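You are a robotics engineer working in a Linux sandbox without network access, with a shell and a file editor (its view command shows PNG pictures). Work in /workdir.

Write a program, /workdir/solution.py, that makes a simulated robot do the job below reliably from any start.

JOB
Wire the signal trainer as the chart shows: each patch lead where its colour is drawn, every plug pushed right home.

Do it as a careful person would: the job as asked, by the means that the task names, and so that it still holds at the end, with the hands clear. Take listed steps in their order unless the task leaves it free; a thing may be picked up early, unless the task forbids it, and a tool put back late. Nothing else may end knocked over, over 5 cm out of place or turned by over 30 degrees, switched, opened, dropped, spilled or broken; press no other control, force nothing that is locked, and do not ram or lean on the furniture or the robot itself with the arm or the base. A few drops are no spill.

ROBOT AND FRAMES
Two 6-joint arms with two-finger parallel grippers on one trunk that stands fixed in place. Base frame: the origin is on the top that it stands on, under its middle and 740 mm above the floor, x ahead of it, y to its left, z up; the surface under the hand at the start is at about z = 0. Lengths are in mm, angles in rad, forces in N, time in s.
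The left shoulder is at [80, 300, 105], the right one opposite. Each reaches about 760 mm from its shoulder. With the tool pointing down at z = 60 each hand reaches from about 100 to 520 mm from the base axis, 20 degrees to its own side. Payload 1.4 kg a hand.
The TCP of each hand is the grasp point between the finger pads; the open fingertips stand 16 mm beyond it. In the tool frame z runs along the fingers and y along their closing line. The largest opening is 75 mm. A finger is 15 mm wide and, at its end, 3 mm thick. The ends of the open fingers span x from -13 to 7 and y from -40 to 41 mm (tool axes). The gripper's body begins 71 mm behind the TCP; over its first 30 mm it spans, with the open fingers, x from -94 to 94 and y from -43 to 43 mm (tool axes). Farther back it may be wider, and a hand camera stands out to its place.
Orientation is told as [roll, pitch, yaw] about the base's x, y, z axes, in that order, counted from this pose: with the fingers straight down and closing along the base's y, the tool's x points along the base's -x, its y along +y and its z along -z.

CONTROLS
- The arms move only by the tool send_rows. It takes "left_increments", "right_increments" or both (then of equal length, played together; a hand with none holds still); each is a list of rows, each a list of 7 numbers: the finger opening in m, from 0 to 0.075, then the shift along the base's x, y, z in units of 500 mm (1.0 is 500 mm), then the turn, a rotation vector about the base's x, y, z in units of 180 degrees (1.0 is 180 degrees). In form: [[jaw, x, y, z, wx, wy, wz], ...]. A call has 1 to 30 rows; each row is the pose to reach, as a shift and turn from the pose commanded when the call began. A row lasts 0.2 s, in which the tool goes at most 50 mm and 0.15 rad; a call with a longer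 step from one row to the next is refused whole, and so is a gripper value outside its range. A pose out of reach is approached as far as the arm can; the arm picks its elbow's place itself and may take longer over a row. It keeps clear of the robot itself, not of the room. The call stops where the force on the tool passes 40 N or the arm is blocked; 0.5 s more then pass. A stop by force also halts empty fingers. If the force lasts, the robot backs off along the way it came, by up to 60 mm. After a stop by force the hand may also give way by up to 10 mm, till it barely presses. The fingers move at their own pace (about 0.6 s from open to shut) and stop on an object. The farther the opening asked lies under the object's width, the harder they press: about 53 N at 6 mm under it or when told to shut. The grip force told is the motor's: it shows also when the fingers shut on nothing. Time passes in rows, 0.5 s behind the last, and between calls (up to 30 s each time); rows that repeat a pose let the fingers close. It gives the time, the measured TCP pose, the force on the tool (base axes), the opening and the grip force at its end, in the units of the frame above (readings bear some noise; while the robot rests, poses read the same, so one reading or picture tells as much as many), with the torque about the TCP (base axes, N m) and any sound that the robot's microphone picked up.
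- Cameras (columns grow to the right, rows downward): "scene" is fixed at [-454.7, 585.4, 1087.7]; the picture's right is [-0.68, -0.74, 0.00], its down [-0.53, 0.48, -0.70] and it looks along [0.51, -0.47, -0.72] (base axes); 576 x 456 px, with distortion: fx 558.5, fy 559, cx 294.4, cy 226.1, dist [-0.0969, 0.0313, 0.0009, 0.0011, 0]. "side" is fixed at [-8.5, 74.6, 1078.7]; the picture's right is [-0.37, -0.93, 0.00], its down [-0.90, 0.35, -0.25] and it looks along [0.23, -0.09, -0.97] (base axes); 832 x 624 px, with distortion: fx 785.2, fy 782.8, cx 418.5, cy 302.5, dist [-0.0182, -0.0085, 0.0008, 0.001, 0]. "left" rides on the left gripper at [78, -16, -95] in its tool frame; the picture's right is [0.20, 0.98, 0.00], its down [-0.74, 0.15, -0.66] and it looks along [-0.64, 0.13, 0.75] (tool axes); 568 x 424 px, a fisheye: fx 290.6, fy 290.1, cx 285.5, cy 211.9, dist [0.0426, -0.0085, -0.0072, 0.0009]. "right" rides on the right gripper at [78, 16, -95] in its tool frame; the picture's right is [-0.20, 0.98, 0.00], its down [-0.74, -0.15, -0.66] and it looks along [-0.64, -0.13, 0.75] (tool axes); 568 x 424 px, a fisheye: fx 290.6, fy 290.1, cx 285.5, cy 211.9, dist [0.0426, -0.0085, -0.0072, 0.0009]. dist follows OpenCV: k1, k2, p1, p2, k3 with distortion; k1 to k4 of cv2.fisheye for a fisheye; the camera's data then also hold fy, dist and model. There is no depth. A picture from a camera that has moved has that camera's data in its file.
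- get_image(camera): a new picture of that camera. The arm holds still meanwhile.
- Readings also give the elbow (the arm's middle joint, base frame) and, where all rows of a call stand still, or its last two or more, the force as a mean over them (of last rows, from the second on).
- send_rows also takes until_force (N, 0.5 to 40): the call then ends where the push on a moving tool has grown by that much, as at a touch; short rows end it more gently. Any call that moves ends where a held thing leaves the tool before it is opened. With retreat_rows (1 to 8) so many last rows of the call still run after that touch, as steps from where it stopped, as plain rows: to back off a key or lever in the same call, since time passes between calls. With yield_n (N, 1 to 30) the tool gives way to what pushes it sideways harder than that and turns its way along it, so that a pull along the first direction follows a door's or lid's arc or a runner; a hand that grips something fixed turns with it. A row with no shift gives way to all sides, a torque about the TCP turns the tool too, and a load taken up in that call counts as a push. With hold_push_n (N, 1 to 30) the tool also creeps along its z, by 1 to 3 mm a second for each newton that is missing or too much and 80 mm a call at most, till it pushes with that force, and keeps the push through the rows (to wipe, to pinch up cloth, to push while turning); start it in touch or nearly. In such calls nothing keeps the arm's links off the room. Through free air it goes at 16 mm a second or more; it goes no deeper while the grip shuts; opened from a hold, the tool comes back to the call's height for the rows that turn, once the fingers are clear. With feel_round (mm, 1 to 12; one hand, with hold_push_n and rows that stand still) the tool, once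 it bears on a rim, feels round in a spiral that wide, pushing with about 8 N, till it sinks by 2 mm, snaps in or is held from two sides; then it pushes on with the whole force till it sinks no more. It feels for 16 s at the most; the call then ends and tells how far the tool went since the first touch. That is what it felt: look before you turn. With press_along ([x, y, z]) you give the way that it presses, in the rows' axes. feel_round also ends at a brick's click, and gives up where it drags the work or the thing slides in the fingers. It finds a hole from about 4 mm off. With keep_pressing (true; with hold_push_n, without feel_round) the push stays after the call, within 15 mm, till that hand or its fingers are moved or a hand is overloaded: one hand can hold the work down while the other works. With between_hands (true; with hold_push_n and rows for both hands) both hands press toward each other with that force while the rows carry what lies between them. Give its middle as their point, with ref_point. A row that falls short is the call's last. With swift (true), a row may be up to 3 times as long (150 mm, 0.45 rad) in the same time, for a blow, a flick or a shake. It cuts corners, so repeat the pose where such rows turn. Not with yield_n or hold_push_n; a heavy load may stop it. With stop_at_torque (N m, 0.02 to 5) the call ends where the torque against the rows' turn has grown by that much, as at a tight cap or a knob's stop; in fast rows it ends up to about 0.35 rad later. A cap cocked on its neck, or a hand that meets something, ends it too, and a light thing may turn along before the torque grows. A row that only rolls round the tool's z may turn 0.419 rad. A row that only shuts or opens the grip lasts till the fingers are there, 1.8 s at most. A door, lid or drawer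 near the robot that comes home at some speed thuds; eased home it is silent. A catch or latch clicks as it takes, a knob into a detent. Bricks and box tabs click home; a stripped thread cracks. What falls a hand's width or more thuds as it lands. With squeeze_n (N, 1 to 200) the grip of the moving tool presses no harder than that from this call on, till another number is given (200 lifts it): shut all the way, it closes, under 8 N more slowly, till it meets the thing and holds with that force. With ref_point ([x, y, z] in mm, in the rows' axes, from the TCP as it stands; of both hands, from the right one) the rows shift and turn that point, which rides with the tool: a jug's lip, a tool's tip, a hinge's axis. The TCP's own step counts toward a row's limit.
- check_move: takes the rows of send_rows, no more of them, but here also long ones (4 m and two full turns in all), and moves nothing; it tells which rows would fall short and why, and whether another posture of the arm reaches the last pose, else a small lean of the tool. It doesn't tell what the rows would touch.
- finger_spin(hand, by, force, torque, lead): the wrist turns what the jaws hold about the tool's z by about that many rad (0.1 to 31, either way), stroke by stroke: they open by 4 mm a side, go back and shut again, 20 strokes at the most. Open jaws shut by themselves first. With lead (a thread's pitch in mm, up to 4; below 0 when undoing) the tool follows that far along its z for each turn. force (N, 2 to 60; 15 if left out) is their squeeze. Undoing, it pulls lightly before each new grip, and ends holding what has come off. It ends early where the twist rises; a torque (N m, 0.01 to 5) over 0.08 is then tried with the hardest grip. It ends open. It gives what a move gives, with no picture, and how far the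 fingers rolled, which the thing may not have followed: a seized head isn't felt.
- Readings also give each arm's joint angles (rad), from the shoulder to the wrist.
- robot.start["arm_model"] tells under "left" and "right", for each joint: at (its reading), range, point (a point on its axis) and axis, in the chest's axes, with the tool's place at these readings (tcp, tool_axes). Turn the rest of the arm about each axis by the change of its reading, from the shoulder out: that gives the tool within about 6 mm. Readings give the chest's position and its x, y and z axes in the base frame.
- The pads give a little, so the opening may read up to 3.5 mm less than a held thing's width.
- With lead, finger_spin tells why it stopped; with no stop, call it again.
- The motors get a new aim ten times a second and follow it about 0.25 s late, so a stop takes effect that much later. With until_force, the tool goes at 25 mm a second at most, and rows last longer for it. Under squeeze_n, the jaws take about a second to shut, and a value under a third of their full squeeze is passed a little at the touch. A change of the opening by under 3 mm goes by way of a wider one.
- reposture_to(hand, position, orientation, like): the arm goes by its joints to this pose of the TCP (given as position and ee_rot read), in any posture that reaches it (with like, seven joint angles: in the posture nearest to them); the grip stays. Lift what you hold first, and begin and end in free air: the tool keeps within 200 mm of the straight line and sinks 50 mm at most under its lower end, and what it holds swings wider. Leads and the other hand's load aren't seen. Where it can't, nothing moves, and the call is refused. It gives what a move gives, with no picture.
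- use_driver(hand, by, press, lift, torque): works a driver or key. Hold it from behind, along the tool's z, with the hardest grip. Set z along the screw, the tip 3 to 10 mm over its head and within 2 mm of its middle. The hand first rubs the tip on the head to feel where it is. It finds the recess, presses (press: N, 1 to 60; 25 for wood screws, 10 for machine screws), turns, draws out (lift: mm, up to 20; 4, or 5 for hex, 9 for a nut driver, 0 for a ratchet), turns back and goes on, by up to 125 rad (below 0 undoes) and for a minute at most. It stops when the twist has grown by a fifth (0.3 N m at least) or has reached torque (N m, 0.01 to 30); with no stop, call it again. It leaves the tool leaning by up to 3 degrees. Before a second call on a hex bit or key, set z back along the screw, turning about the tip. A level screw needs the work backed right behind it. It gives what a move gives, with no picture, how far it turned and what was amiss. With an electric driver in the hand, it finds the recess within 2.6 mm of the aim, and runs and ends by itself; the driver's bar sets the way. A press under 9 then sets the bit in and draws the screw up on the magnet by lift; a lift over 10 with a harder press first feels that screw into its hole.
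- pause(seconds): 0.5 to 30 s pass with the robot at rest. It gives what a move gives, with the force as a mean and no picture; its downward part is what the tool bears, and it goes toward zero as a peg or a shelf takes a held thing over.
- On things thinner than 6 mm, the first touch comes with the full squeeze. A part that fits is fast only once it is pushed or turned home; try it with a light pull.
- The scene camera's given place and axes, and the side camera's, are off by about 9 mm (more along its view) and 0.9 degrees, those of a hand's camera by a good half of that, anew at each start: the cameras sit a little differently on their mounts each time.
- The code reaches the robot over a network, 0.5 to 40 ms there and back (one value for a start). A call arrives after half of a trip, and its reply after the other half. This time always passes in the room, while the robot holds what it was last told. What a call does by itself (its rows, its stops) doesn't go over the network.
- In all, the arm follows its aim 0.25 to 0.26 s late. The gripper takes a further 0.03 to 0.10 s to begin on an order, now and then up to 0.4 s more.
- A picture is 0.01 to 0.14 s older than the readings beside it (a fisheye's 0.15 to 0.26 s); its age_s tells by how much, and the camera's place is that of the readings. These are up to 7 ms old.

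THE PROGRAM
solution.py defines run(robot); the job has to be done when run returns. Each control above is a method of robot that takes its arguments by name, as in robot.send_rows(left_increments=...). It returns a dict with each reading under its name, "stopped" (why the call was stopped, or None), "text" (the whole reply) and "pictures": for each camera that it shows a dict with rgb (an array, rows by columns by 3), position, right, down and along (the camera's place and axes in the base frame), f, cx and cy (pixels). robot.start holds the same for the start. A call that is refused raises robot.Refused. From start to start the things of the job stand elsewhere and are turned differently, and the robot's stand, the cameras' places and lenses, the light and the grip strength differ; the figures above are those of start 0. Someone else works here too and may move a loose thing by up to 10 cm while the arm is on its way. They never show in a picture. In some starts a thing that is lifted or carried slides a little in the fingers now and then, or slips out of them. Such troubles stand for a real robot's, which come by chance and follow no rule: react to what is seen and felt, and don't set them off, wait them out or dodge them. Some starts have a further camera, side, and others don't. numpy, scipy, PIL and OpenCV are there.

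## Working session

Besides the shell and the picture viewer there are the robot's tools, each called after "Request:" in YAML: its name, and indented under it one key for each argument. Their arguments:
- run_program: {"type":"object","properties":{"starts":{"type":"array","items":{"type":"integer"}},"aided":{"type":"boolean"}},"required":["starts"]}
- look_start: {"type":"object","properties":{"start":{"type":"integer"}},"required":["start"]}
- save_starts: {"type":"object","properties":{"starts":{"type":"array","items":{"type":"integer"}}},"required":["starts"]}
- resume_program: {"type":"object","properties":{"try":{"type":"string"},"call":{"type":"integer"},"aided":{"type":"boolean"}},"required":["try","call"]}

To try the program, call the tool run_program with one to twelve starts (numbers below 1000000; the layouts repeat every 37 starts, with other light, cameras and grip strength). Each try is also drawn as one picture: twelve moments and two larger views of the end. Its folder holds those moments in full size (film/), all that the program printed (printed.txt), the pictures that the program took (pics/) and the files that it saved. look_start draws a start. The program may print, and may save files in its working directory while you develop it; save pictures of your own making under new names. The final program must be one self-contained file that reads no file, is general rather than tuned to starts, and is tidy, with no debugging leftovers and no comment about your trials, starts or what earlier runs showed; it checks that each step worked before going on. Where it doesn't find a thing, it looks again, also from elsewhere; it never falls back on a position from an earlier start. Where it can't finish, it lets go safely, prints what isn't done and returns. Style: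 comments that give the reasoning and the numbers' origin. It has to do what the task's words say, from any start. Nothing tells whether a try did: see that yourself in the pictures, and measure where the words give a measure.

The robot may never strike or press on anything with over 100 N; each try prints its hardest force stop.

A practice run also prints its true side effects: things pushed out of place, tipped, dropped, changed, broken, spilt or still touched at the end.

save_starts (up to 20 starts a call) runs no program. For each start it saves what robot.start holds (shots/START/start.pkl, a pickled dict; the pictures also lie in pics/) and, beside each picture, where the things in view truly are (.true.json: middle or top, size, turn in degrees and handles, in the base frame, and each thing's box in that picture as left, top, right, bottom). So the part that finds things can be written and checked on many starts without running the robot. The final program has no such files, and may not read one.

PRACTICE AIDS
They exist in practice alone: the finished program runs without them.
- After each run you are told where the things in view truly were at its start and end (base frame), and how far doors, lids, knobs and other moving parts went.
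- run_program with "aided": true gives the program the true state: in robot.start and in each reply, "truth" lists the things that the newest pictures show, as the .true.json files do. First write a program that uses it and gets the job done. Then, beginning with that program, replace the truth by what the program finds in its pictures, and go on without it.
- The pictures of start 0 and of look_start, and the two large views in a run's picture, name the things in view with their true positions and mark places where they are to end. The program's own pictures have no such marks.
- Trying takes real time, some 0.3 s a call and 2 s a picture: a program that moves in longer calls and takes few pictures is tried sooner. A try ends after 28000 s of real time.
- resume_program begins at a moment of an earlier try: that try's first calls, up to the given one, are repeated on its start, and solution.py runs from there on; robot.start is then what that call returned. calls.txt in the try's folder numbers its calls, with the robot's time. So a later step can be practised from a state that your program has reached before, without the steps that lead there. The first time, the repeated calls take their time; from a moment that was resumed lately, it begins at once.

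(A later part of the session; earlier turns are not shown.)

```bash
cd /workdir; cat src/h_job.py
```

```text
# ---------------------------------------------------------------- the job

Sighting = collections.namedtuple('Sighting', 'quality pose sure floor clutter')
Plan = collections.namedtuple('Plan', 'cost arm plug grasp tether socket slant')


# The mouth takes the pin from 1.5 mm off. Across the line of sight the tip is known to 0.8 mm;
# along it, these are the places (mm) that it tries.
ASIDE = 0, 0, 2.2, -2.2, 0, 4.4, -4.4, 1.1, -1.1, 6.6, -6.6


def upright(grip, slack=0.):
    """Whether a plug is held so that its pin shows and the hand can set it upright over the panel."""
    return 6 * DEG - slack < grip[3] < 36 * DEG + slack


def holding(arm):
    """Whether the fingers hold a plug's body: 12 mm across its sides, 16 across its corners."""
    return 9.5 < arm.width < 16.8


class Job(Workplace):

    def __init__(self, robot):
        super().__init__(robot)
        self.seen = {}                  # colour: poses in which its loose plugs were last seen
        self.hints = {}                 # colour: where to search first
        self.tried = collections.defaultdict(list)      # colour: where a plug was taken in vain
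        self.failures = collections.Counter()           # colour: setbacks since its last plug went in
        self.tangled = set()            # colours whose second plug is better laid out anew
        self.blocked = set()            # sockets that are to be freed of a cable
        self.checked = set()            # sockets whose plugs have been seen right home since they were touched
        self.mended = collections.Counter()             # socket: how often its plug was seated anew
        self.crossed = {}               # socket: colour of the cable that was seen lying on it
        self.wrung = {colour: [0.] for colour in HUES}          # colour: the twists that its lead has had
        self.colour = self.taken = None                 # the lead in work, and how its plug was taken

    def bare(self, colour):
        return [socket for socket in self.wiring[colour] if socket not in self.bench.seated]

    def filled(self, colour):
        return [socket for socket in self.wiring[colour] if socket in self.bench.seated]

    def takers(self, colour):
        """The arms that can fill any socket that a lead still needs."""
        return [arm for arm in self.workers
                if all(self.bench.slant_for(arm, socket) for socket in self.bare(colour))] or self.workers

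    # ------------------------------------------------------------ finding a plug

    def in_reach_of_lead(self, colour, points):
        """Whether a loose plug can lie at these points, given where the lead's other end is."""
        filled = self.filled(colour)
        middle, reach = (SOCKETS[filled[0]], Tether.LENGTH) if filled else (MIDDLE, 480)
        return norm(self.bench.local(points) - middle) < reach

    def plugs_in(self, view, colour, earlier=None):
        """The loose plugs of a colour in this view, the plainest first.

        A plug that is not plainly flat is only placed for sure with an earlier view from elsewhere.
        """
        bench, (x, y), starts = self.bench, np.round(view.t[:2]), []
        views = [v for v in (view, earlier) if v]
        for floor in (0., TOP):
            sights = [(v, colour_layers(v, colour, floor) * np.dstack([v.sight] + [v.sight * 0 + 1] * 3)) for v in views]
            spots = grid(x - 330, x + 330, y - 330, y + 330, 1., floor + 6)
            filled = smooth(sample(sights[0][1], view.project(spots))[..., 0], 3)
            middles = spots[::3, ::3][(filled[::3, ::3] > .6) & (smooth(filled, 15)[::3, ::3] < .7)]
            middles = middles[(bench.floor(middles) == floor) & self.in_reach_of_lead(colour, middles)]
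            middles = middles[bench.shown(view.t, middles)]
            starts += [(start, floor, sights) for start in (plug_candidates(*sights[0], middles) if len(middles) else ())]
        found, clutter = [], Clutter(bench, views)
        for start, floor, sights in starts:
            pose, quality = fit_plug(sights[:1], start, floor, .05)
            sure = quality > .76 and floor == 0
            if not sure:
                pose, quality = max([(pose, quality), fit_plug(sights[:1], pose, floor, .7)], key=lambda fit: fit[1])
            if not sure and earlier and quality > .35:
                # It may hang higher up on the same line of sight.
                ray = view.t - pose[:3]
                both = max((fit_plug(sights, pose + np.r_[lift * ray / ray[2], 0, 0, 0], floor, 1.) for lift in (0, 8, 20)),
                           key=lambda fit: fit[1])
                if both[1] > max(.5 if floor else .4, .7 * quality):
                    (pose, quality), sure = both, True
            # On the panel, seated plugs, cables and print can pass for a lying plug in any one view.
            if floor == 0 or (bench.shown(view.t, pose[None, :3])[0] and (sure or not earlier)
                              and quality > .52 + (colour == 'white') * (.06 if earlier else .14)):
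                found.append(Sighting(quality, pose, sure, floor, clutter))
        found.sort(key=lambda plug: .3 * (plug.floor > 0 and not plug.sure) - plug.quality - .1 * plug.sure)
        found = [plug for i, plug in enumerate(found) if all(norm(plug.pose[:3] - o.pose[:3]) > 11.5 for o in found[:i])]
        DBG.plugs(self, view, colour, found)  #DBG
        # Plugs fit by 0.5 to 0.9; cables, print and shadows stay under 0.45.
        return [plug for plug in found if plug.quality > (.42 if plug.sure else .48)]

    def outlooks(self, spots):
        """Postures all over the bench, as (arm, motor angles, price, how well each spot shows)."""
        bench = self.bench
        targets = bench.world(grid(-250, 71, -300, 301, 80.).reshape(-1, 3))
        for arm in self.workers:
            lens = arm.mount.at(*arm.camera())
            lens.arm, lens.width = arm, SHUT
            sight = cv2.erode(open_sight(lens), np.ones((41, 41)), borderValue=0)
            for target in targets[[norm(spots - target).min() < 70 for target in targets]]:
                q, cost = bench.viewpoints(arm, target, (210, 260), 135, tilts=(-30, -15, 0, 15))
                for i in np.argsort(cost + 2 * bench.random.random(len(q)))[:3]:
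                    if cost[i] < np.inf:
                        p, R = arm.place(q[i])
                        eye = p + R @ lens.t
                        shows = sample(sight, lens.project((spots - p) @ R)) * ramp(norm(spots - eye), 380, 260)
                        shows[shows > 0] *= bench.shown(eye, spots[shows > 0])
                        yield arm, q[i], cost[i], shows

    def search(self, colour):
        """Yields the plugs seen in one view after another, each showing the most that has not been seen yet."""
        bench = self.bench
        spots = bench.world(grid(-400, 260, -420, 421, 16.).reshape(-1, 3))
        spots[:, 2] = bench.floor(spots) + 6
        spots = spots[self.in_reach_of_lead(colour, spots) & (bench.clearance(spots) > 3)]
        # Likely places are where the plug was last known to be, and near the trainer.
        unseen = ((.15 + ramp(norm(spots - self.hints.get(colour, bench.t)), 200, 0))
                  * (1 + 2 * ramp(box_distance(bench.local(spots), *CASE), 120, 0)))
        outlooks = list(self.outlooks(spots))
        for _ in range(min(12, len(outlooks))):
            arm, q, _, shows = outlooks.pop(np.argmax([
                shows @ unseen / (1 + .15 * cost + .1 * norm(q - arm.q) + .3 * (arm is not self.active))
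                for arm, q, cost, shows in outlooks]))
            arm.jaw = SHUT
            with contextlib.suppress(Setback):
                self.travel(arm, q, 135, hold=2)
                view = self.look(arm)
                unseen *= 1 - .85 * shows
                yield self.plugs_in(view, colour)

    def jinx(self, colour, plug):
        """A surcharge for each time that taking a plug from there came to nothing."""
        return sum(3.5 for at in self.tried[colour] if norm(at - plug.pose[:3]) < 28)

    def plan(self, colour, loyalty):
        """The cheapest way to take one of the plugs seen, turn it and bring it over a socket, or None.

        A change of arms is priced at `loyalty`.
        """
        bench, plugs, plans = self.bench, self.seen[colour], []
        # The nearer free socket comes first, so that the lead's other end is not dragged along.
        socket, other = sorted(self.wiring[colour], key=lambda i: (
            i in bench.seated, norm(bench.world(SOCKETS[i]) - plugs[0].pose[:3])))
        fixed = other in bench.seated
        for arm in self.workers:
            for slant in filter(None, [bench.slant_for(arm, socket)]):
                for plug in [plug for plug in plugs[:2] if plug.floor <= plugs[0].floor]:
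                    at = plug.pose[:3]
                    anchor = bench.world(SOCKETS[other]) + 45 * UP if fixed else at - 120 * heading(plug.pose[3])
                    # Of two plugs, the one on the socket's side leaves the other uncovered.
                    covers = max(unit(o.pose[:3] - at) @ unit(bench.world(SOCKETS[socket]) - at) for o in plugs)
                    extra = (1.5 * ramp(covers, 0, .4) + loyalty * (arm is not self.active)
                             + 12 * ramp(plug.quality, .7, .4) + self.jinx(colour, plug))
                    grasps = sorted((grasp for opening in OPENINGS for grasp in bench.grasps(arm, plug, opening)),
                                    key=lambda grasp: grasp.cost)
                    for way in (1, -1):
                        for grasp in [grasp for grasp in grasps if grasp.grip[3] * way > 0][:1]:
                            if plans and grasp.cost + extra > min(plan.cost for plan in plans):
                                continue
                            tether = Tether(arm, arm.solve(grasp.p, grasp.R), way, anchor, fixed)
                            for pivot, _, p, R, _ in bench.pivots(arm, grasp.grip, slant, at, tether)[:1]:
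                                insertion = bench.insertions(arm, socket, [slant], tether.after(arm.solve(p, R)))[0][0]
                                plans.append(Plan(extra + grasp.cost + pivot + insertion, arm, plug, grasp, tether, socket, slant))
        DBG.say('plans', *['%s %s %.1f/%.1f' % (p.arm.hand, 'MP'[int(p.grasp.grip[3] > 0)], p.grasp.cost, p.cost) for p in plans])  #DBG
        return min(plans, key=lambda plan: plan.cost, default=None)

    def approach(self, colour):
        """Finds a loose plug and looks at it from close by till its pose is sure.

        Returns the plug and the plan for it, if there is one.
        """
        views, search = [], filter(None, self.search(colour))
        for attempt in range(9):
            if not self.seen.get(colour):
                self.seen[colour], views = next(search, None), []
            if not self.seen[colour]:
                raise Lost('no loose %s plug was found' % colour)
            plan = self.plan(colour, 3. if views else .4)
            plug = plan.plug if plan else self.seen[colour][0]
            at = plug.pose[:3]
            arm = plan.arm if plan else min(self.workers, key=lambda arm: norm(at - arm.kin.base))
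            views = [view for view in views if view.arm is arm and norm(view.t - at) < 260]
            if views and (plug.sure or len(views) > 2) or attempt > 7:
                self.hints[colour] = at
                return plug, plan
            arm.jaw = OPENINGS[0]
            view = self.look_at(arm, at, (150, 170, 200), plug.floor + 45, unlike=views,
                                near=plan and arm.solve(plan.grasp.p, plan.grasp.R))
            self.seen[colour] = self.plugs_in(view, colour, views[-1] if views else None) if view else []
            views += [view] if view else []

    # ------------------------------------------------------------ taking and turning it

    def hover(self, arm, plug, grasp):
        """Brings the open fingers over a plug and looks once more.

        Returns the grasp, moved with the plug, or None if the plug is not there any more.
        """
        bench, (_, p, R, _, arm.jaw) = self.bench, grasp
        # The way down passes the trainer's edge, so it keeps aside if that is near.
        aside = np.vstack([0 * UP, 7 * heading(np.arange(8) * np.pi / 4)])
        room = bench.room(arm, arm.solve(p + aside[:, None] + np.array([[30], [50]]) * UP, R), arm.jaw, plug.floor)
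        self.travel(arm, arm.solve(p + 30 * UP + aside[np.argmax(np.minimum(room.min(1), 9) - norm(aside) / 20)], R), hold=2)
        view = self.look(arm)
        layers = colour_layers(view, self.colour, plug.floor)
        if not bench.shown(view.t, plug.pose[None, :3])[0]:
            return grasp

        def outline(x, blur):
            poses = plug.pose + x @ np.eye(6)[[0, 1, 3]]
            return plug_fit(view, layers, poses[:, :3], plug_axes(poses), blur,
                            lambda points: sample(view.sight, view.project(points)))

        def fit(doubt):
            def score(x, blur):
                support, length = outline(x, blur)
                return support - .2 * length - ((x / doubt) ** 2).sum(1)
            x = optimise(score, np.zeros(3), doubt)
            return np.divide(*np.add(outline(x[None], 1.5), [[0], [10]]))[0], x
        # The hand may have brushed the cable on its way; a plug that has moved far must show plainly.
        quality, x = fit(np.array([3, 3, .15]))
        if quality < .7 * plug.quality:
            quality, x = max((quality, x), fit(np.array([8, 8, .25])), key=lambda found: found[0])
        DBG.say('over it', x * [1, 1, 1 / DEG], 'q %.2f of %.2f' % (quality, plug.quality))  #DBG
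        DBG.box(view, plug.pose + x @ np.eye(6)[[0, 1, 3]], 'over')  #DBG
        if quality < np.interp(norm(x[:2]), [6, 9], [.5, .75]) * plug.quality or norm(x[:2]) > 16 or abs(x[2]) > 25 * DEG:
            return None
        at, swing = plug.pose[:3], turn(2, x[2])
        moved = grasp._replace(p=at + vec(x[0], x[1], 0) + swing @ (p - at), R=swing @ R)
        q = arm.solve(moved.p, moved.R)
        return moved if arm.kin.margin(q) > .02 and bench.room(arm, q, arm.jaw, plug.floor) > -2 else grasp

    def lower(self, arm, plug, grasp):
        """Lowers the open fingers about a plug, till their tips are on the floor if it lies there."""
        _, p, R, _, opening = grasp
        touch = p + (tip_drop(R, opening) - tip_drop(R, 12)) * UP
        arm.follow(np.vstack([arm.straight(touch + 17 * UP, R), arm.solve(touch + 7 * UP, R)]), step=7)
        DBG.say('down', arm.pose[0] - touch, arm.force)  #DBG
        for beyond in np.array([8, 8, 14]) * (p[2] - tip_drop(R, 12) < plug.floor + 4):
            if arm.force[2] > 9:        # going down freely, friction shows as 2 to 4 N
                break
            arm.glide(touch - beyond * UP, R, step=7)
            DBG.say('down', arm.pose[0] - touch, arm.force)  #DBG
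            if (arm.pose[0] - touch)[2] < 3:
                break
< truncated lines 251-667 >
...which have their plug.

        Returns those whose plugs stand proud. A squeezed cable lifts a plug by as little as 1 mm,
        which only tells together with that cable being seen at its foot.
        """
        bench, views = self.bench, []
        shown, rises, aimed = collections.defaultdict(list), collections.defaultdict(list), collections.Counter()
        cables = dict.fromkeys(sockets, np.zeros((2, len(BRIGHT), 1)))

        def touched(i):
            """For each colour, the chance that its cable lies at the plug: 0.78 by one view, 0.89 by three."""
            return ((cables[i][0] + .4) / (cables[i][1] + .8)).max(1)

        def doubtful(i):
            sure = len(rises[i]) > 2 or len(rises[i]) == 2 and max(rises[i]) <= PROUD
            maybe = .75 < touched(i).max() < .88 and max(rises[i], default=0) > .7
            return aimed[i] < 3 and (maybe or not sure or max(shown[i], default=0) < .6)

        def proud(i):
            if touched(i).max() > .88:
                return not rises[i] or np.median(rises[i]) > (.8 if self.mended[i] < 2 else PROUD)
            # The white plug's shaded edge makes it seem 0.5 mm higher.
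            return (len(rises[i]) > (touched(i).max() < .75)
                    and sorted(rises[i])[(len(rises[i]) - 1) // 3] > PROUD + .5 * (sockets[i] == 'white'))
        while any(map(doubtful, sockets)):
            socket = min(filter(doubtful, sockets), key=lambda i: len(rises[i]) + aimed[i])
            aimed[socket] += 1
            target = bench.world(SOCKETS[socket])
            arm = min(self.workers, key=lambda arm: norm(target - arm.kin.base) + 150 * (arm is not self.active))
            arm.jaw = SHUT
            view = self.look_at(arm, target, (220, 250), 155, unlike=views, tilts=(-35, -25, -15))
            views += [view] if view else []
            placed = view and self.place_view(view)
            if placed:
                layers = all_layers(placed)
                for i, rise in self.rises(placed, layers, sockets).items():
                    rises[i].append(rise)
                for i, colour in sockets.items():
                    cables[i] = cables[i] + foot_cables(placed, layers, i, colour)
                    if sample(placed.sight, placed.project(SOCKETS[i] + np.outer([0, 26], UP))).all():
                        shown[i].append(standing(placed, layers[colour], i))
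        DBG.say('== EXAMINED', len(views), {i: (int(max(shown[i], default=-.1) * 10), np.array(rises[i]).tolist(), BRIGHT[touched(i).argmax()][0] + '%d' % (100 * touched(i).max())) for i in sockets})  #DBG
        for i, colour in sockets.items():
            # The black cable does not show against a collar; only the white lead comes after it.
            self.crossed[i] = (BRIGHT[touched(i).argmax()] if touched(i).max() > .75
                               else 'black' if colour == 'white' else None)
            if max(shown[i], default=0) > .7:
                bench.seated[i] = colour
            elif len(shown[i]) > 2 and max(shown[i]) < .45:
                bench.seated.pop(i, None)
        return [i for i in sockets if i in bench.seated and proud(i)]

    def holds(self, socket, angle=0.):
        """Ways to grip a seated plug by its sides and turn it by an angle, as (price, arm, camera side, slant)."""
        bench, swing = self.bench, np.linspace(0, angle, 1 + int(abs(angle) / .25))
        for arm, quarter, slant in itertools.product(self.workers, range(4), np.arange(12, 31, 3) * DEG):
            side = bench.yaw + bench.twists.get(socket, 0.) + quarter * np.pi / 2
            ways = bench.insertions(arm, socket, [slant], sides=side + swing, opening=24)
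            if len(ways) == len(swing):
                yield ways[-1][0] + 2 * (arm is not self.active), arm, side, slant

    def grip_seated(self, socket, arm, side, slant):
        """Grips a seated plug; returns the socket's mouth and the grip."""
        body, grip = (COLLAR_HEIGHT + HALF_BODY[0]) * UP, PAD + GRIP_BACK * vec(np.sin(slant), 0, np.cos(slant))
        R, arm.jaw = tool_axes(side, -slant), 24.
        self.travel(arm, arm.solve(self.bench.world(SOCKETS[socket]) + body + 40 * UP - R @ grip, R), hold=2)
        mouth, up = self.sight_socket(self.look(arm), socket)
        R = exp_rot(np.cross(UP, up)) @ R
        p = mouth + body - R @ grip
        for _ in range(3):
            arm.glide(p, R, step=7)
            DBG.say('about it', arm.pose[0] - p, arm.force)  #DBG
            if norm(arm.pose[0] - p) < 3.5 or arm.force[2] > 9:
                break
        if norm(arm.pose[0] - p) > 7:
            raise Setback('the fingers did not get about the plug')
        arm.grip(0., squeeze_n=200)
        DBG.say('gripped it', arm.width)  #DBG
        if not holding(arm):
            raise Setback('the fingers missed the plug')
        p, R = arm.pose
        return mouth, np.r_[(mouth + body - p) @ R * [1, 0, 1], slant]

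    def unplug(self, socket):
        """Pulls a seated plug just out; returns arm, camera side, mouth and axes."""
        ways = sorted(self.holds(socket), key=lambda way: way[0])
        if not ways:
            raise Setback('the plug in socket %s cannot be gripped' % LABELS[socket])
        _, arm, side, slant = ways[0]
        mouth, arm.held = self.grip_seated(socket, arm, side, slant)
        mouth, R = self.felt(arm, mouth)
        if not self.withdraw(arm, mouth):
            arm.held = None
            raise Setback('the plug does not come out')
        del self.bench.seated[socket]
        return arm, side, mouth, R

    def wring(self, crossed):
        """Turns a plug of the lead whose cable lies on a socket, best the nearer one.

        A twisted lead lies down on the panel in a loop that springs back whenever it is swept
        aside; with another twist, the loop lies elsewhere.
        """
        colour = self.crossed[crossed]
        twists = self.wrung[colour]
        ways = [(price + norm(SOCKETS[socket] - SOCKETS[crossed]) / 12 + abs(twists[-1] + angle)
                 + 8 * ramp(abs(twists[-1] + angle - np.array(twists)), 120 * DEG, 0).sum(), socket, angle, *way)
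                for socket in self.filled(colour) for angle in np.array([-120, -90, -60, 60, 90, 120]) * DEG
                for price, *way in self.holds(socket, angle)]
        if not ways:
            raise Setback('no plug of the %s lead can be turned' % colour)
        _, socket, angle, arm, side, slant = min(ways, key=lambda way: way[0])
        DBG.say('== WRING', colour, socket, arm.hand, angle / DEG, 'side', wrap(side - self.bench.yaw) / DEG, slant / DEG)  #DBG
        mouth, grip = self.grip_seated(socket, arm, side, slant)
        p, R = arm.pose
        # Aimed 2 mm low, the hand keeps the plug down; if the plug is fast, the soft wrist tells.
        for swing in turn(2, np.linspace(0, angle, 9)[1:]):
            arm.glide(mouth + swing @ (p - mouth) - 2 * UP, swing @ R, step=8, touching=True)
            DBG.say('swing', arm.pose[0] - mouth - swing @ (p - mouth), (abs(arm.aim - arm.q) * 1e3).round(), arm.force, arm.width)  #DBG
            if arm.stopped or abs(arm.aim - arm.q)[5] > .1:
                break
        twists.append(twists[-1] + wrap(bearing(arm.pose[1][:, 1]) - bearing(R[:, 1])))
        self.bench.twists[socket] = bearing(arm.pose[1][:, 1]) - self.bench.yaw
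        self.checked.discard(socket)
        arm.held, arm.sounds = grip, ''
        self.press(arm, mouth, [14])
        arm.play([arm.q], touching=True)
        self.let_go(arm)

    def unblock(self, socket):
        """Looks which cable lies on a bare socket, and moves it."""
        self.examine({socket: self.colour})
        if self.crossed[socket]:
            self.wring(socket)

    def reseat(self, socket):
        """Frees the cable that is pinched under a plug."""
        DBG.say('== RESEAT', socket)  #DBG
        arm, side, mouth, R = self.unplug(socket)
        self.stir(arm, mouth, R, 26)
        arm.glide(mouth + 7 * UP - R @ held_tip(arm.held), R, hold=2)
        self.seat(arm, socket, side, (mouth, R))

    def open_spot(self, arm):
        """A place for the free end of the lead in work, clear in all recent views."""
        clutters = [Clutter(self.bench, [view]) for view in self.recent]
        return self.bench.open_spot(arm, (self.filled(self.colour) + self.bare(self.colour))[0],
                                    lambda points: np.max([clutter(points) for clutter in clutters], 0),
                                    self.takers(self.colour))

    def rehang(self, colour):
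        """Pulls out a lead's only seated plug, lifts the whole lead, lays its free end down in the
        open and seats the plug again."""
        DBG.say('== REHANG', colour)  #DBG
        bench = self.bench
        self.tangled.discard(colour)
        self.examine({socket: colour for socket in self.wiring[colour]})
        if len(self.filled(colour)) != 1:
            return
        socket, spot = self.filled(colour)[0], self.open_spot(self.active or self.workers[-1])
        arm, _, mouth, _ = self.unplug(socket)
        self.seen[colour], self.hints[colour], self.tried[colour] = [], spot, []
        # With its plugs the lead hangs down 390 mm; it has to clear the arches of the others.
        self.travel(arm, bench.over(arm, mouth, (500, 470, 440), arm.q), 140)
        DBG.outside(self)  #DBG
        for place, heights in ((spot, (500, 470, 440)), (spot, (330, 300)), ((spot + mouth) / 2, (230, 200))):
            if self.advance(arm, [bench.over(arm, place, heights, arm.q)]):
                raise Setback('the lead is caught')
            DBG.say('hang', bench.local(place), bench.local(arm.pose[0]), arm.q * 100)  #DBG
            DBG.outside(self)  #DBG
        self.insert(arm, socket)

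    def recover(self):
        """After a setback: lays a held plug down and lets go. Where it was taken is best, as the way
        back unwinds its cable."""
        arm = self.active
        if arm is None:
            return
        arm.play([arm.q], touching=True, hold=0)
        for taken in (self.taken, None) if arm.held is not None and holding(arm) else ():
            with contextlib.suppress(Setback):
                p, R = (taken.p, taken.R) if taken else arm.place(self.bench.over(arm, self.open_spot(arm), (45, 60), arm.q))
                self.travel(arm, arm.solve(p + UP * max(8, 8 - (p + R @ held_tip(arm.held))[2]), R))
                break
        if arm.held is not None:
            self.hints[self.colour] = arm.pose[0] * [1, 1, 0]
        self.let_go(arm)

    # ------------------------------------------------------------ the whole job

    def attempt(self, colour, step, subject):
        """Runs one step of the work on a lead. After a setback, the hands are left free for the next."""
        DBG.check(self, colour)  #DBG
        self.colour, self.bench.restless = colour, 1.5 * min(self.failures[colour], 2)
        try:
            if self.shaken:
                self.locate_trainer()
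            return step(subject)
        # A refused call, an empty choice or a degenerate fit is a setback like any other.
        except (Setback, self.robot.Refused, LookupError, ValueError) as setback:
            DBG.setback(self, setback)  #DBG
            self.failures[colour] += 1
            if isinstance(setback, Lost) or self.failures[colour] % 4 == 3:
                self.tangled.add(colour)
            self.shaken = True
            self.checked.clear()
            self.recover()

    def in_time(self):
        return max(arm.reply['time'] for arm in self.arms) < 4200

    def wire(self, views):
        for colour in self.wiring:
            for view in views:
                self.seen[colour] = [plug for plug in self.plugs_in(view, colour) if plug.floor == 0]
                if self.seen[colour]:
                    break
        self.connect_all()

    def connect_all(self):
        """Works until an examination finds every plug home; a stubborn lead is put off till the next round."""
        # Leads go first whose sockets lie where the others' slack will fall: in the middle of the
        # back row if one arm works from straight ahead, of the front row if two work from the sides.
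        # The black and the white one are the hardest to see on the panel and go last.
        heap = vec(-15 if len(self.workers) == 1 else -67, 0, TOP)
        order = sorted(self.wiring, key=lambda colour: (
            GREYS.index(colour) if colour in GREYS else -1, norm(SOCKETS[list(self.wiring[colour])] - heap).sum()))
        sockets = {socket: colour for colour in order for socket in self.wiring[colour]}
        for patience in range(5, 100, 4):
            for colour in order:
                while self.bare(colour) and self.failures[colour] < patience and self.in_time():
                    tangled = colour in self.tangled and self.filled(colour)
                    self.attempt(colour, self.rehang if tangled else self.connect, colour)
                    while self.blocked:
                        self.attempt(colour, self.unblock, self.blocked.pop())
            if len(self.bench.seated) == len(sockets):
                unchecked = {socket: colour for socket, colour in sockets.items() if socket not in self.checked}
                proud = self.attempt(order[0], self.examine, unchecked)
                if proud is not None:
                    self.checked |= self.bench.seated.keys() - proud
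                    if all(socket in self.checked or socket in proud and self.mended[socket] > 6 for socket in sockets):
                        return
                for socket in proud or ():
                    if self.mended[socket] and self.crossed[socket] and self.in_time():
                        self.attempt(sockets[socket], self.wring, socket)
                    if self.in_time():
                        self.mended[socket] += 1
                        self.attempt(sockets[socket], self.reseat, socket)
            if not self.in_time():
                return

    def finish(self):
        """Takes the hands clear and tells what is left undone."""
        DBG.say('== DONE', len(self.bench.seated), 't', DBG.robot.t)  #DBG
        with contextlib.suppress(Setback):
            if self.active:
                self.park(self.active)
        undone = ['the %s plug is not in %s' % (colour, LABELS[i]) for colour in self.wiring for i in self.bare(colour)]
        undone += ['the plug in %s was not seen right home' % LABELS[i] for i in self.bench.seated.keys() - self.checked]
        undone += ['the %s hand is not clear' % arm.hand for arm in self.arms if arm is self.active]
        print('Not done: ' + '; '.join(undone or ['no lead is plugged in']) if undone or not self.wiring
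              else 'All leads are plugged in as the chart shows.')


def run(robot):
    robot = DBG.begin(robot)  #DBG
    job = Job(robot)
    try:
        job.wire(job.prepare())
    except (Setback, robot.Refused) as setback:
        print('Stopped:', setback)
    job.finish()
```

```bash
cd /workdir; sed -n 250,470p src/h_job.py
```

```text
                break
        if (arm.pose[0] - touch)[2] > 5.5:
            raise Setback('the fingers came down on something')

    def relocate(self, colour, plug):
        """Takes a hemmed-in plug as it can be had and lays it down in the open."""
        bench, at, options = self.bench, plug.pose[:3], []
        filled, takers = self.filled(colour), self.takers(colour)
        anchor = bench.world(SOCKETS[filled[0]]) if filled else at - 120 * heading(plug.pose[3])
        for arm in self.workers:
            grasp = bench.any_grasp(arm, plug)
            for price, *way in bench.clearings(arm, plug, grasp, anchor, takers)[:1] if grasp.cost < np.inf else ():
                options.append((2 * grasp.cost + price + 2 * (arm is not self.active), arm, grasp, *way))
        if not options:
            raise Lost('the %s plug lies where the hands cannot get at it' % colour)
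        price, arm, grasp, p, R, laid = min(options, key=lambda option: option[0])
        DBG.say('== MOVE', colour, arm.hand, 'cost', grasp.cost, price, 'at', bench.local(at), 'to', bench.local(laid.pose[:3]), 'open', grasp.opening, 'along', (grasp.p + grasp.R @ PAD - at) @ plug_axes(plug.pose)[:, 0])  #DBG
        self.seen[colour] = [plug._replace(sure=False)]
        grasp = self.hover(arm, plug, grasp) or self.failures[colour] % 2 and grasp
        if not grasp:
            return
        self.lower(arm, plug, grasp)
        arm.play([arm.q], touching=True, hold=0)
        arm.grip(0., squeeze_n=25)
        arm.glide(grasp.p + 20 * UP, grasp.R, step=10)
        DBG.say('got', arm.width, arm.squeeze)  #DBG
        if arm.width < 1.5 and arm.squeeze < 10:        # the cable right behind the plug reads as no width, but will do
            raise Setback('the fingers missed the plug')
        self.travel(arm, arm.solve(p + 18 * UP, R), 45)
        arm.glide(p + 2 * UP, R, step=7)
        self.let_go(arm)
        self.seen[colour] = [laid]

    def close_lightly(self, arm):
        """Shuts the fingers with 4 N, while the shoulder takes the load off their tips."""
        ease, eased = np.array([0, -.5, 0, 0, 0, 0]) * PLAY, 0
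        arm.send([arm.q + ease], touching=True)
        arm.grip(14.5, squeeze_n=200)   # too narrow for the plug to stand on its edge
        for _ in range(8):
            arm.grip(0., squeeze_n=4)
            if arm.squeeze > 9 and arm.width > 9:   # a grip can be made harder but not lighter
                arm.grip(14.8, squeeze_n=200)
            elif arm.width > 12.5 and eased < 3:    # the fingertips still rub on the table
                arm.send([arm.q + arm.lag + ease], touching=True)
                eased += 1
            else:
                break

    def rolled(self, arm, plug, grasp):
        """Yields a grasp, then the same with the hand rolled by 22 degrees to either side, as far as there is room."""
        yield grasp
        axis, across = heading(plug.pose[3]), heading(plug.pose[3] + np.pi / 2)
        present = np.arctan(grasp.R[2, 1] / (grasp.R[:, 1] @ across))
        for roll in np.array([22, -22]) * DEG * (1 if np.sin(4 * plug.pose[5]) >= 0 else -1):
            R = exp_rot((roll - present) * axis) @ grasp.R
            p = grasp.p + (grasp.R - R) @ PAD * [1, 1, 0] + (tip_drop(R, 12) - tip_drop(grasp.R, 12)) * UP
            q = arm.solve(p, R)
            if abs(roll - present) > 8 * DEG and arm.kin.margin(q) > .02 and self.bench.room(arm, q, 22, plug.floor) > -2:
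                arm.grip(22., squeeze_n=200)
                yield grasp._replace(p=p, R=R, opening=22.)

    def take(self, arm, plug, grasp):
        """Grips a lying plug so lightly that it can still be turned between the pads.

        Its cable may hold it rolled; gripped by two edges it would slip out later.
        """
        self.seen[self.colour] = [other._replace(sure=False) for other in self.seen[self.colour] if other is not plug]
        for grasp in self.rolled(arm, plug, grasp):
            self.lower(arm, plug, grasp)
            self.close_lightly(arm)
            DBG.say('gripped', arm.pose[0] - grasp.p, arm.width, arm.squeeze)  #DBG
            if arm.width < 13.2:
                break
        if not 9.5 < arm.width < 13.2:
            raise Setback('the plug was not gripped by its sides')
        arm.held, self.taken = grasp.grip, grasp
        arm.glide(grasp.p + 30 * UP, grasp.R, hold=2)
        if arm.squeeze > 10 or not holding(arm):
            raise Setback('the plug was not gripped by its body')
        DBG.grip(self, arm)  #DBG
        # It shows if its pin points to the camera side. Held near the pin, it would not reach the wall.
        if grasp.grip[3] > 0:
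            outline = self.inspect(arm, np.array([7, .7, 5, 7 * DEG]), 8., np.inf, 24.)[1]
            ahead = (arm.held - grasp.grip)[:3] @ held_plug(grasp.grip)[1][:, 0]
            if (outline < 24 or ahead < -6) and self.failures[self.colour] < 3:
                raise Setback('the plug lies badly in the fingers')

    def pivot(self, arm, goal):
        """Pushes the pin against a wall of the trainer while the hand swings over it.

        Returns whether the hand went as it should with the pin on the wall.
        """
        way = np.sign(goal - arm.held[3])       # the plug ends about 4 degrees short of the hand's swing
        for _, push, p, R, grips in self.bench.pivots(arm, arm.held, goal + way * 3 * DEG, arm.pose[0], arm.tether)[:1]:
            before = p[0] - 12 * push
            self.travel(arm, arm.solve(before, R[0]), 75)
            if abs(arm.pose[0][2] - before[2]) > 2.5:
                arm.glide(before, R[0], step=5)
            q, tips, lag, leads = arm.solve(p, R), held_tip(grips), arm.lag, []
            for change in np.diff(q, axis=0, prepend=[arm.q]):
                lag = np.where(abs(change) > .003, PLAY * np.sign(change), lag)
                leads.append(lag)
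            # The plug turns at 1 to 5 N; more would force the pin over the wall's edge. The push
            # starts low and grows by what the hand is left behind, at 4 mm a newton in the soft wrist.
            force = 1.2 if arm.held[3] > 0 else 1.7
            for stage in [(0, 1, 2), (3, 4), (5, 6), (7,)] + [(8,)] * 7:
                arm.play([arm.pushing(p[i], R[i], force * push, tips[i]) + leads[i] for i in stage], step=6, touching=True)
                i = stage[-1]
                short = p[i] + R[i] @ PAD - arm.pose[0] - arm.pose[1] @ PAD
                DBG.say('pivot', i, force, 'short', short @ push, short[2], arm.width, arm.squeeze)  #DBG
                if arm.stopped or i == 8 and (short @ push < 2 or force == 5.5):
                    break
                force = np.clip(force + min(2., .2 * short @ push), 0, 5.5)
            if short @ push > 18:
                raise Setback('the hand was held back from the wall')
            # Turned toward the camera, it also slides about 5 mm deeper in between the fingers.
            slide = 4.2 * max(goal - arm.held[3], 0)
            arm.held = turned(arm.held, [goal - way * np.clip(short @ push, -6, 15) / 40])[0] - [0, 0, slide, 0]
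            self.stand_back(arm, push)
            DBG.say('pivoted at', self.bench.local(p[-1]), 'wound, spare', np.array(arm.tether.along(arm.q[None]))[1:, 0] / [DEG, 1])  #DBG
            return abs(short @ push) < 5 and force > 1.2
        raise Setback('no wall is in reach to turn the plug against')

    def stand_back(self, arm, push):
        """Leaves the wall and, if there is room, tips the hand till the plug shows against the table."""
        p, R = arm.pose
        back, tilt = combos([20., 45.], np.array([0, 15, 30]) * DEG)
        p, R = p - back[:, None] * push + 12 * UP, R @ turn(1, tilt)
        behind = p + 110 * unit(apply(R, held_tip(arm.held) - arm.mount.t))
        cost = (self.bench.cost(arm, arm.solve(p, R)[:, None], 12, tether=arm.tether) + tilt + back / 100
                + 2 * ramp(self.bench.clearance(behind), 20, -10))
        best = cost.argmin()
        arm.play([arm.q, *arm.straight(p[best], R[best])], step=15, hold=2)

    def inspect(self, arm, doubt, distance_doubt=2., trust=10., least=5.):
        """Looks at the held plug and corrects its grip, which may be `doubt` off.

        One picture tells little about the tip's distance from the camera, so this has its own
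        doubt. A fit needs `least` mm of outline, and one of a quite different slant `trust` mm more
        than the expected. Returns the view and the outline: about 45 mm, or less if black or white.
        """
        if not holding(arm):
            raise Setback('the plug slipped from the fingers')
        view, before = self.look(arm), arm.held
        lens, layers = view.at(*arm.camera()), colour_layers(view, self.colour)

        def fit(guess, doubt, distance_doubt):
            def score(x, blur):
                support, length = plug_fit(lens, layers, *held_plug(x), blur, lambda at: past_fingers(lens.t, at, 12))
                farther = norm(held_tip(x) - lens.t) - norm(held_tip(guess) - lens.t)
                return (support - .2 * length - 2 * (((x - guess) / doubt) ** 2).sum(-1)
                        - 2 * (farther / distance_doubt) ** 2)
            grip = optimise(score, guess, 1.3 * doubt, size=300)
            return score(grip[None], 1.5)[0], grip
        near = fit(before, doubt, distance_doubt)
        far = max((fit(guess, np.array([3.5, .7, 3.5, 8 * DEG]), 4.) for guess in turned(before, np.arange(-60, 101, 20) * DEG)),
                  key=lambda fit: fit[0])
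        score, grip = far if far[0] > max(near[0] + trust, 10) else near
        arm.held = grip if score > least else before
        DBG.held(self, arm, view, self.colour, before, lens, (near[0], far[0], far[1][3] / DEG))  #DBG
        return view, score

    # ------------------------------------------------------------ plugging it in

    def place_view(self, view):
        """A view in the trainer's frame, placed by the panel's print; None if cables hide that."""
        return self.print.register(view.within(self.bench.t, self.bench.R))

    def sight_socket(self, view, socket):
        """Where the socket's mouth lies in the arm's own coordinates, and which way is truly up."""
        bench, expected = self.bench, self.bench.world(SOCKETS[socket])
        placed = self.place_view(view) or self.print.register(self.print.search(view.within(bench.t, bench.R)))
        if placed is None:              # the calibration alone is good to 2 mm
            DBG.say('no print')  #DBG
            return expected, UP
        mouth = view.t + view.R @ placed.R.T @ (SOCKETS[socket] - placed.t)
        self.shaken |= norm(mouth - expected) > 6
        if norm(mouth - expected) > 20:
            raise Setback('the trainer has been moved')
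        DBG.sight(self, view, placed, socket, mouth)  #DBG
        return mouth, view.R @ placed.R.T @ UP

    def depth(self, arm, mouth):
        """How far the pin's tip is under the socket's mouth."""
        p, R = arm.pose
        return (mouth - p - R @ held_tip(arm.held))[2]

    def felt(self, arm, mouth):
        """The socket's mouth and the tool's axes as they are while the pin is in it."""
        p, R = arm.pose
        return np.r_[(p + R @ held_tip(arm.held))[:2], mouth[2]], R

    def bear(self, arm, pose, rise, force):
        """Aims the hand `rise` mm higher than it is, on the upright through a pose, with an upward force on top."""
        goal, R = np.r_[pose[0][:2], arm.pose[0][2] + rise], pose[1]
        lead = PLAY * np.clip((arm.solve(goal + 5 * np.sign(rise) * UP, R) - arm.solve(goal, R)) / .003, -1, 1)
        arm.play([arm.pushing(goal, R, force * UP, held_tip(arm.held)) + lead], step=5, touching=True)

    def press(self, arm, mouth, forces):
        """Pushes the plug straight down where it stands, with one force after another till it has snapped."""
        pose = arm.pose
        for force in forces:
            snapped = 'snap' in arm.sounds
            self.bear(arm, pose, -2, -force)
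            DBG.say('press', force, arm.pose[0] + arm.pose[1] @ held_tip(arm.held) - mouth, arm.force, arm.sounds)  #DBG
            if snapped:
                break
        return self.depth(arm, mouth)

    def peck(self, arm, aim, R, height):
        """Lowers the pin's tip onto a point, and on till it bears with about 7 N; returns its depth."""
        tip = held_tip(arm.held)
        arm.glide(aim + height * UP - R @ tip, R, step=5)
        change = arm.align(tip, aim)
        start = arm.q + arm.lag - PLAY * [0, 0, 0, 1, 1, 0]
        end, lever = start.copy(), abs(arm.kin.jacobian(arm.q, tip)[2, 1])
        end[1] = arm.q[1] + change[1] + PLAY[1] + 7 * lever / STIFFNESS[1] + .005 / lever
        arm.send(np.linspace(start, end, 9), touching=True)
        DBG.say('peck', norm(change[3:5]) * 190, arm.pose[0] + arm.pose[1] @ tip - aim, arm.force)  #DBG
        return self.depth(arm, aim)
```

```bash
cd /workdir; sed -n 470,670p src/h_job.py
```

```text
    def caught(self, arm):
        """Whether the pin is in a hole: then the hand cannot be swayed even when it has been raised a little."""
        self.bear(arm, arm.pose, 5, 0)
        (p, R), tip, places = arm.pose, held_tip(arm.held), []
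        for force in (2.5, -2.5, 0):
            arm.play([arm.pushing(p, R, force * unit(R[:, 1] * [1, 1, 0]), tip)], touching=True)
            places.append(arm.pose[0] + arm.pose[1] @ tip)
        DBG.say('sway', norm(places[0] - places[1]))  #DBG
        return norm(places[0] - places[1]) < 8

    def push_home(self, arm, mouth):
        """Pushes until the plug snaps home; returns whether its pin is in the socket at all.

        If it jams, it is gripped anew, as the socket has it. If it still resists, a cable is under
        its shoulder, and more force would only hide that.
        """
        for attempt in range(2):
            depth = self.press(arm, mouth, (12, 14, 16, 18, 20))
            arm.play([arm.q], touching=True)
            if 'snap' in arm.sounds:
                return True
            DBG.stuck(self, arm, mouth)  #DBG
            # The arm gives 4 mm at this force; the socket's springs begin 11 mm down.
            inside = depth > 11 and (attempt or self.caught(arm))
            if depth > 25 or depth > 17 and not inside:
                self.withdraw(arm, mouth)
                raise Setback('the plug gave way in the fingers')
            if attempt or not inside or 'snap' in arm.sounds:
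                return inside
            arm.grip(17.)
            arm.grip(0.)

    def rises(self, placed, layers, sockets):
        """{socket: how far its plug stands proud}, for those of {socket: colour} that a view shows well."""
        seats = {i: seat_of(seat_fit(placed, layers, i, colour), self.bench.twists.get(i, 0.)) for i, colour in sockets.items()}
        DBG.say('rises', *['%d:%.1f/%d' % (i, rise, plain * 100) for i, (plain, _, rise) in seats.items() if plain > .1])  #DBG
        # Much more than a cable's thickness is no rise, but a loop of the same colour before the plug.
        return {i: rise for i, (plain, _, rise) in seats.items() if plain > .25 and rise < 5.5}

    def stands_proud(self, arm, socket):
        """Opens the fingers and looks at the plug: it also snaps with a cable under its shoulder."""
        DBG.home(self, arm, self.colour, socket)  #DBG
        self.bench.twists[socket] = bearing(arm.pose[1][:, 1]) - self.bench.yaw
        arm.grip(24., squeeze_n=200)
        placed = self.place_view(self.look(arm))
        rises = self.rises(placed, all_layers(placed), {socket: self.colour}) if placed else {}
        return PROUD + .5 * (self.colour == 'white') < rises.get(socket, 0) < 3.9

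    def withdraw(self, arm, mouth):
        """Pulls the pin out, no higher than it must; the socket's springs hold it from 11 mm down.

        Returns whether it came; if not, it is pushed back in.
        """
        pose, force = arm.pose, 6. * (self.depth(arm, mouth) > 11)
        for _ in range(10):
            depth = self.depth(arm, mouth)
            if depth < -1.5:
                break
            self.bear(arm, pose, 3 if depth > 11 else depth + 4, force)
            DBG.say('pull', force, self.depth(arm, mouth), arm.force)  #DBG
            # Beyond 24 N the trainer may slide.
            force = 0. if self.depth(arm, mouth) < min(depth - 3, 11) else min(force + 4, 24)
        if self.depth(arm, mouth) < 3:
            return True
        arm.sounds = ''
        self.press(arm, mouth, (12, 15, 18))
        arm.play([arm.q], touching=True)
        return False

    def stir(self, arm, mouth, R, reach):
        """Sweeps a cable off a socket, in four strokes outward with the pin's tip just over the panel.

        An arch that the plug's shoulder has carried down slips off and springs up beside it.
        """
        bench, tip, height = self.bench, R @ held_tip(arm.held), 2.5
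        DBG.say('== STIR', reach)  #DBG
        for way in heading(bench.random.uniform(0, 2 * np.pi) + np.array([0, 2, 1, 3]) * np.pi / 2):
            spots = mouth + np.linspace(5, reach, 8)[:, None] * way
            free = ((bench.room(arm, arm.solve(spots - tip, R), 12, TOP, arm.held) > -2)
                    & (box_distance(bench.local(spots) * [1, 1, .5], *CASE) < -5))
            far = spots[max(np.cumprod(free).sum() - 1, 0)]
            arm.follow(arm.solve(np.array([spots[0], far, far, spots[0]]) + height * UP - tip, R), step=9, touching=True)
            height = np.clip(height + .7 * (2.5 + self.depth(arm, mouth)), -1, 6)
            DBG.say('stroke', far - mouth, 'end', arm.pose[0] + arm.pose[1] @ held_tip(arm.held) - mouth, arm.force)  #DBG

    def leave_in(self, arm, socket):
        DBG.say('== SEATED', self.colour, socket)  #DBG
        self.bench.seated[socket] = self.colour
        self.let_go(arm)

    def seat(self, arm, socket, side, felt=None):
        """From just over a socket: finds it with the pin's tip, pushes the plug home and lets go.

        Where the pin has just been in the socket, the place it has `felt` is better than any picture.
        """
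        distance_doubt, misses, blocks, doubts, stirs = 2., 0, 0, 0, int(bool(felt))
        while misses < len(ASIDE):
            if felt and holding(arm):
                (mouth, R), aside = felt, 0
            else:
                # Against the white panel, a faint outline of the white plug is seldom the true one.
                view, outline = self.inspect(arm, np.array([2, .6, 2, 4 * DEG]), distance_doubt,
                                             30. if misses < 2 else 20., 22. if self.colour == 'white' else 5.)
                if not upright(arm.held, 6 * DEG) or outline < 4 and self.colour not in GREYS:
                    raise Setback('the plug turned in the fingers')
                mouth, up = self.sight_socket(view, socket)
                R, aside = exp_rot(np.cross(UP, up)) @ tool_axes(side, -arm.held[3]), ASIDE[misses]
            arm.sounds = ''
            touch = self.peck(arm, mouth + aside * heading(side), R, 6 if stirs else 9)
            # On the panel the tip sinks by no more than 1.5 mm under the firmer push.
            inside = self.press(arm, mouth, [10]) > min(touch + 2.5, 8) and self.push_home(arm, mouth)
            if 'snap' in arm.sounds:
                if not self.stands_proud(arm, socket) or doubts == 2:
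                    return self.leave_in(arm, socket)
                DBG.say('== PROUD', self.colour, socket)  #DBG
                arm.grip(0.)
                inside, doubts = True, doubts + 1
            elif not inside:
                misses += not felt
                if touch > -7:
                    # The tip stood on the panel, and that tells how far from the camera it is.
                    ray, distance_doubt = unit(held_tip(arm.held) - arm.camera()[0]), .2
                    arm.held = arm.held + np.r_[ray * np.clip(touch - 1, -5, 7) / (R @ ray)[2], 0]
            felt = inside and self.felt(arm, mouth)
            if felt:
                mouth, R = felt
            if not self.withdraw(arm, mouth) and inside:
                return self.leave_in(arm, socket)       # the last examination will judge it
            blocks += inside or touch < -7
            if blocks > 3:
                self.blocked.add(socket)
                break
            if inside or touch < -7 or misses % 4 == 3:
                self.stir(arm, mouth, R, (20, 30, 40)[stirs % 3])
                distance_doubt, stirs = 2., stirs + 1
            # Once a cable has been in the way, the plug stays low, where it cannot get over it again.
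            arm.glide(mouth + (7 if stirs else 20) * UP - R @ held_tip(arm.held), R, hold=2)
        raise Setback('the plug did not go into socket %s' % LABELS[socket])

    def insert(self, arm, socket):
        """Carries the upright plug to a socket and seats it."""
        bench = self.bench
        for _, side, _ in bench.insertions(arm, socket, arm.held[3:], arm.tether, middle=arm.held[:3])[:1]:
            R = tool_axes(side, -arm.held[3])
            p = bench.world(SOCKETS[socket]) + 20 * UP - R @ held_tip(arm.held)
            self.travel(arm, arm.solve(p, R), 140, hold=2)
            DBG.say('hover', bench.local(arm.pose[0]) - bench.local(p), 'side', (side - bench.yaw) / DEG, 'wound, spare', arm.tether and np.array(arm.tether.along(arm.q[None]))[1:, 0] / [DEG, 1])  #DBG
            if norm(arm.pose[0] - p) > 16:
                raise Setback('the cable holds the hand back')
            return self.seat(arm, socket, side)
        raise Setback('the hand cannot hold the plug over socket %s' % LABELS[socket])

    def let_go(self, arm):
        arm.held = arm.tether = self.taken = None
        arm.grip(24., squeeze_n=200)
        arm.follow(self.lifted(arm, arm.q, min(arm.pose[0][2] + 45, 135)), step=12)

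    def connect(self, colour):
        """Puts one loose plug of a lead into one of its sockets."""
        moves = doubts = 0
        while True:
            plug, plan = self.approach(colour)
            if plan and plan.grasp.cost + self.jinx(colour, plug) < (7, 10, 15, 99)[moves]:
                DBG.say('== PLAN', colour, plan.socket, plan.arm.hand, 'cost', plan.grasp.cost, plan.cost, 'slant', plan.grasp.grip[3] / DEG, 'at', self.bench.local(plug.pose[:3]), 'open', plan.grasp.opening, 'roll', plan.grasp.R[2, 1] / DEG)  #DBG
                # If a plug does not show well from right above twice over, the fingers will tell.
                grasp = self.hover(plan.arm, plug, plan.grasp) or doubts and plan.grasp
                if grasp:
                    break
                doubts += 1
            elif moves < 3:
                self.relocate(colour, plug)
                moves += 1
            else:
                raise Lost('the %s plug lies where the hands cannot take it' % colour)
        arm = plan.arm
        self.tried[colour].append(plug.pose[:3])
        self.take(arm, plug, grasp)
        arm.tether = plan.tether
        for _ in range(3):
            smooth_swing = self.pivot(arm, plan.slant)
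            outline = self.inspect(arm, np.array([3, .7, 3, 7 * DEG]), trust=10. * smooth_swing)[1]
            if outline < 9 and not smooth_swing:
                raise Setback('the plug does not show after turning it')
            if (upright(arm.held) and (outline > 15 or smooth_swing)
                    and self.bench.insertions(arm, plan.socket, arm.held[3:], middle=arm.held[:3])):
                break
        else:
            raise Setback('the plug did not turn upright')
        arm.grip(0., squeeze_n=200)
        self.insert(arm, plan.socket)
        self.failures[colour], self.tried[colour] = 0, []
        self.tangled.discard(colour)

    # ------------------------------------------------------------ checking and mending

    def examine(self, sockets):
        """Looks at {socket: colour} from several sides and notes which have their plug.

        Returns those whose plugs stand proud. A squeezed cable lifts a plug by as little as 1 mm,
        which only tells together with that cable being seen at its foot.
```

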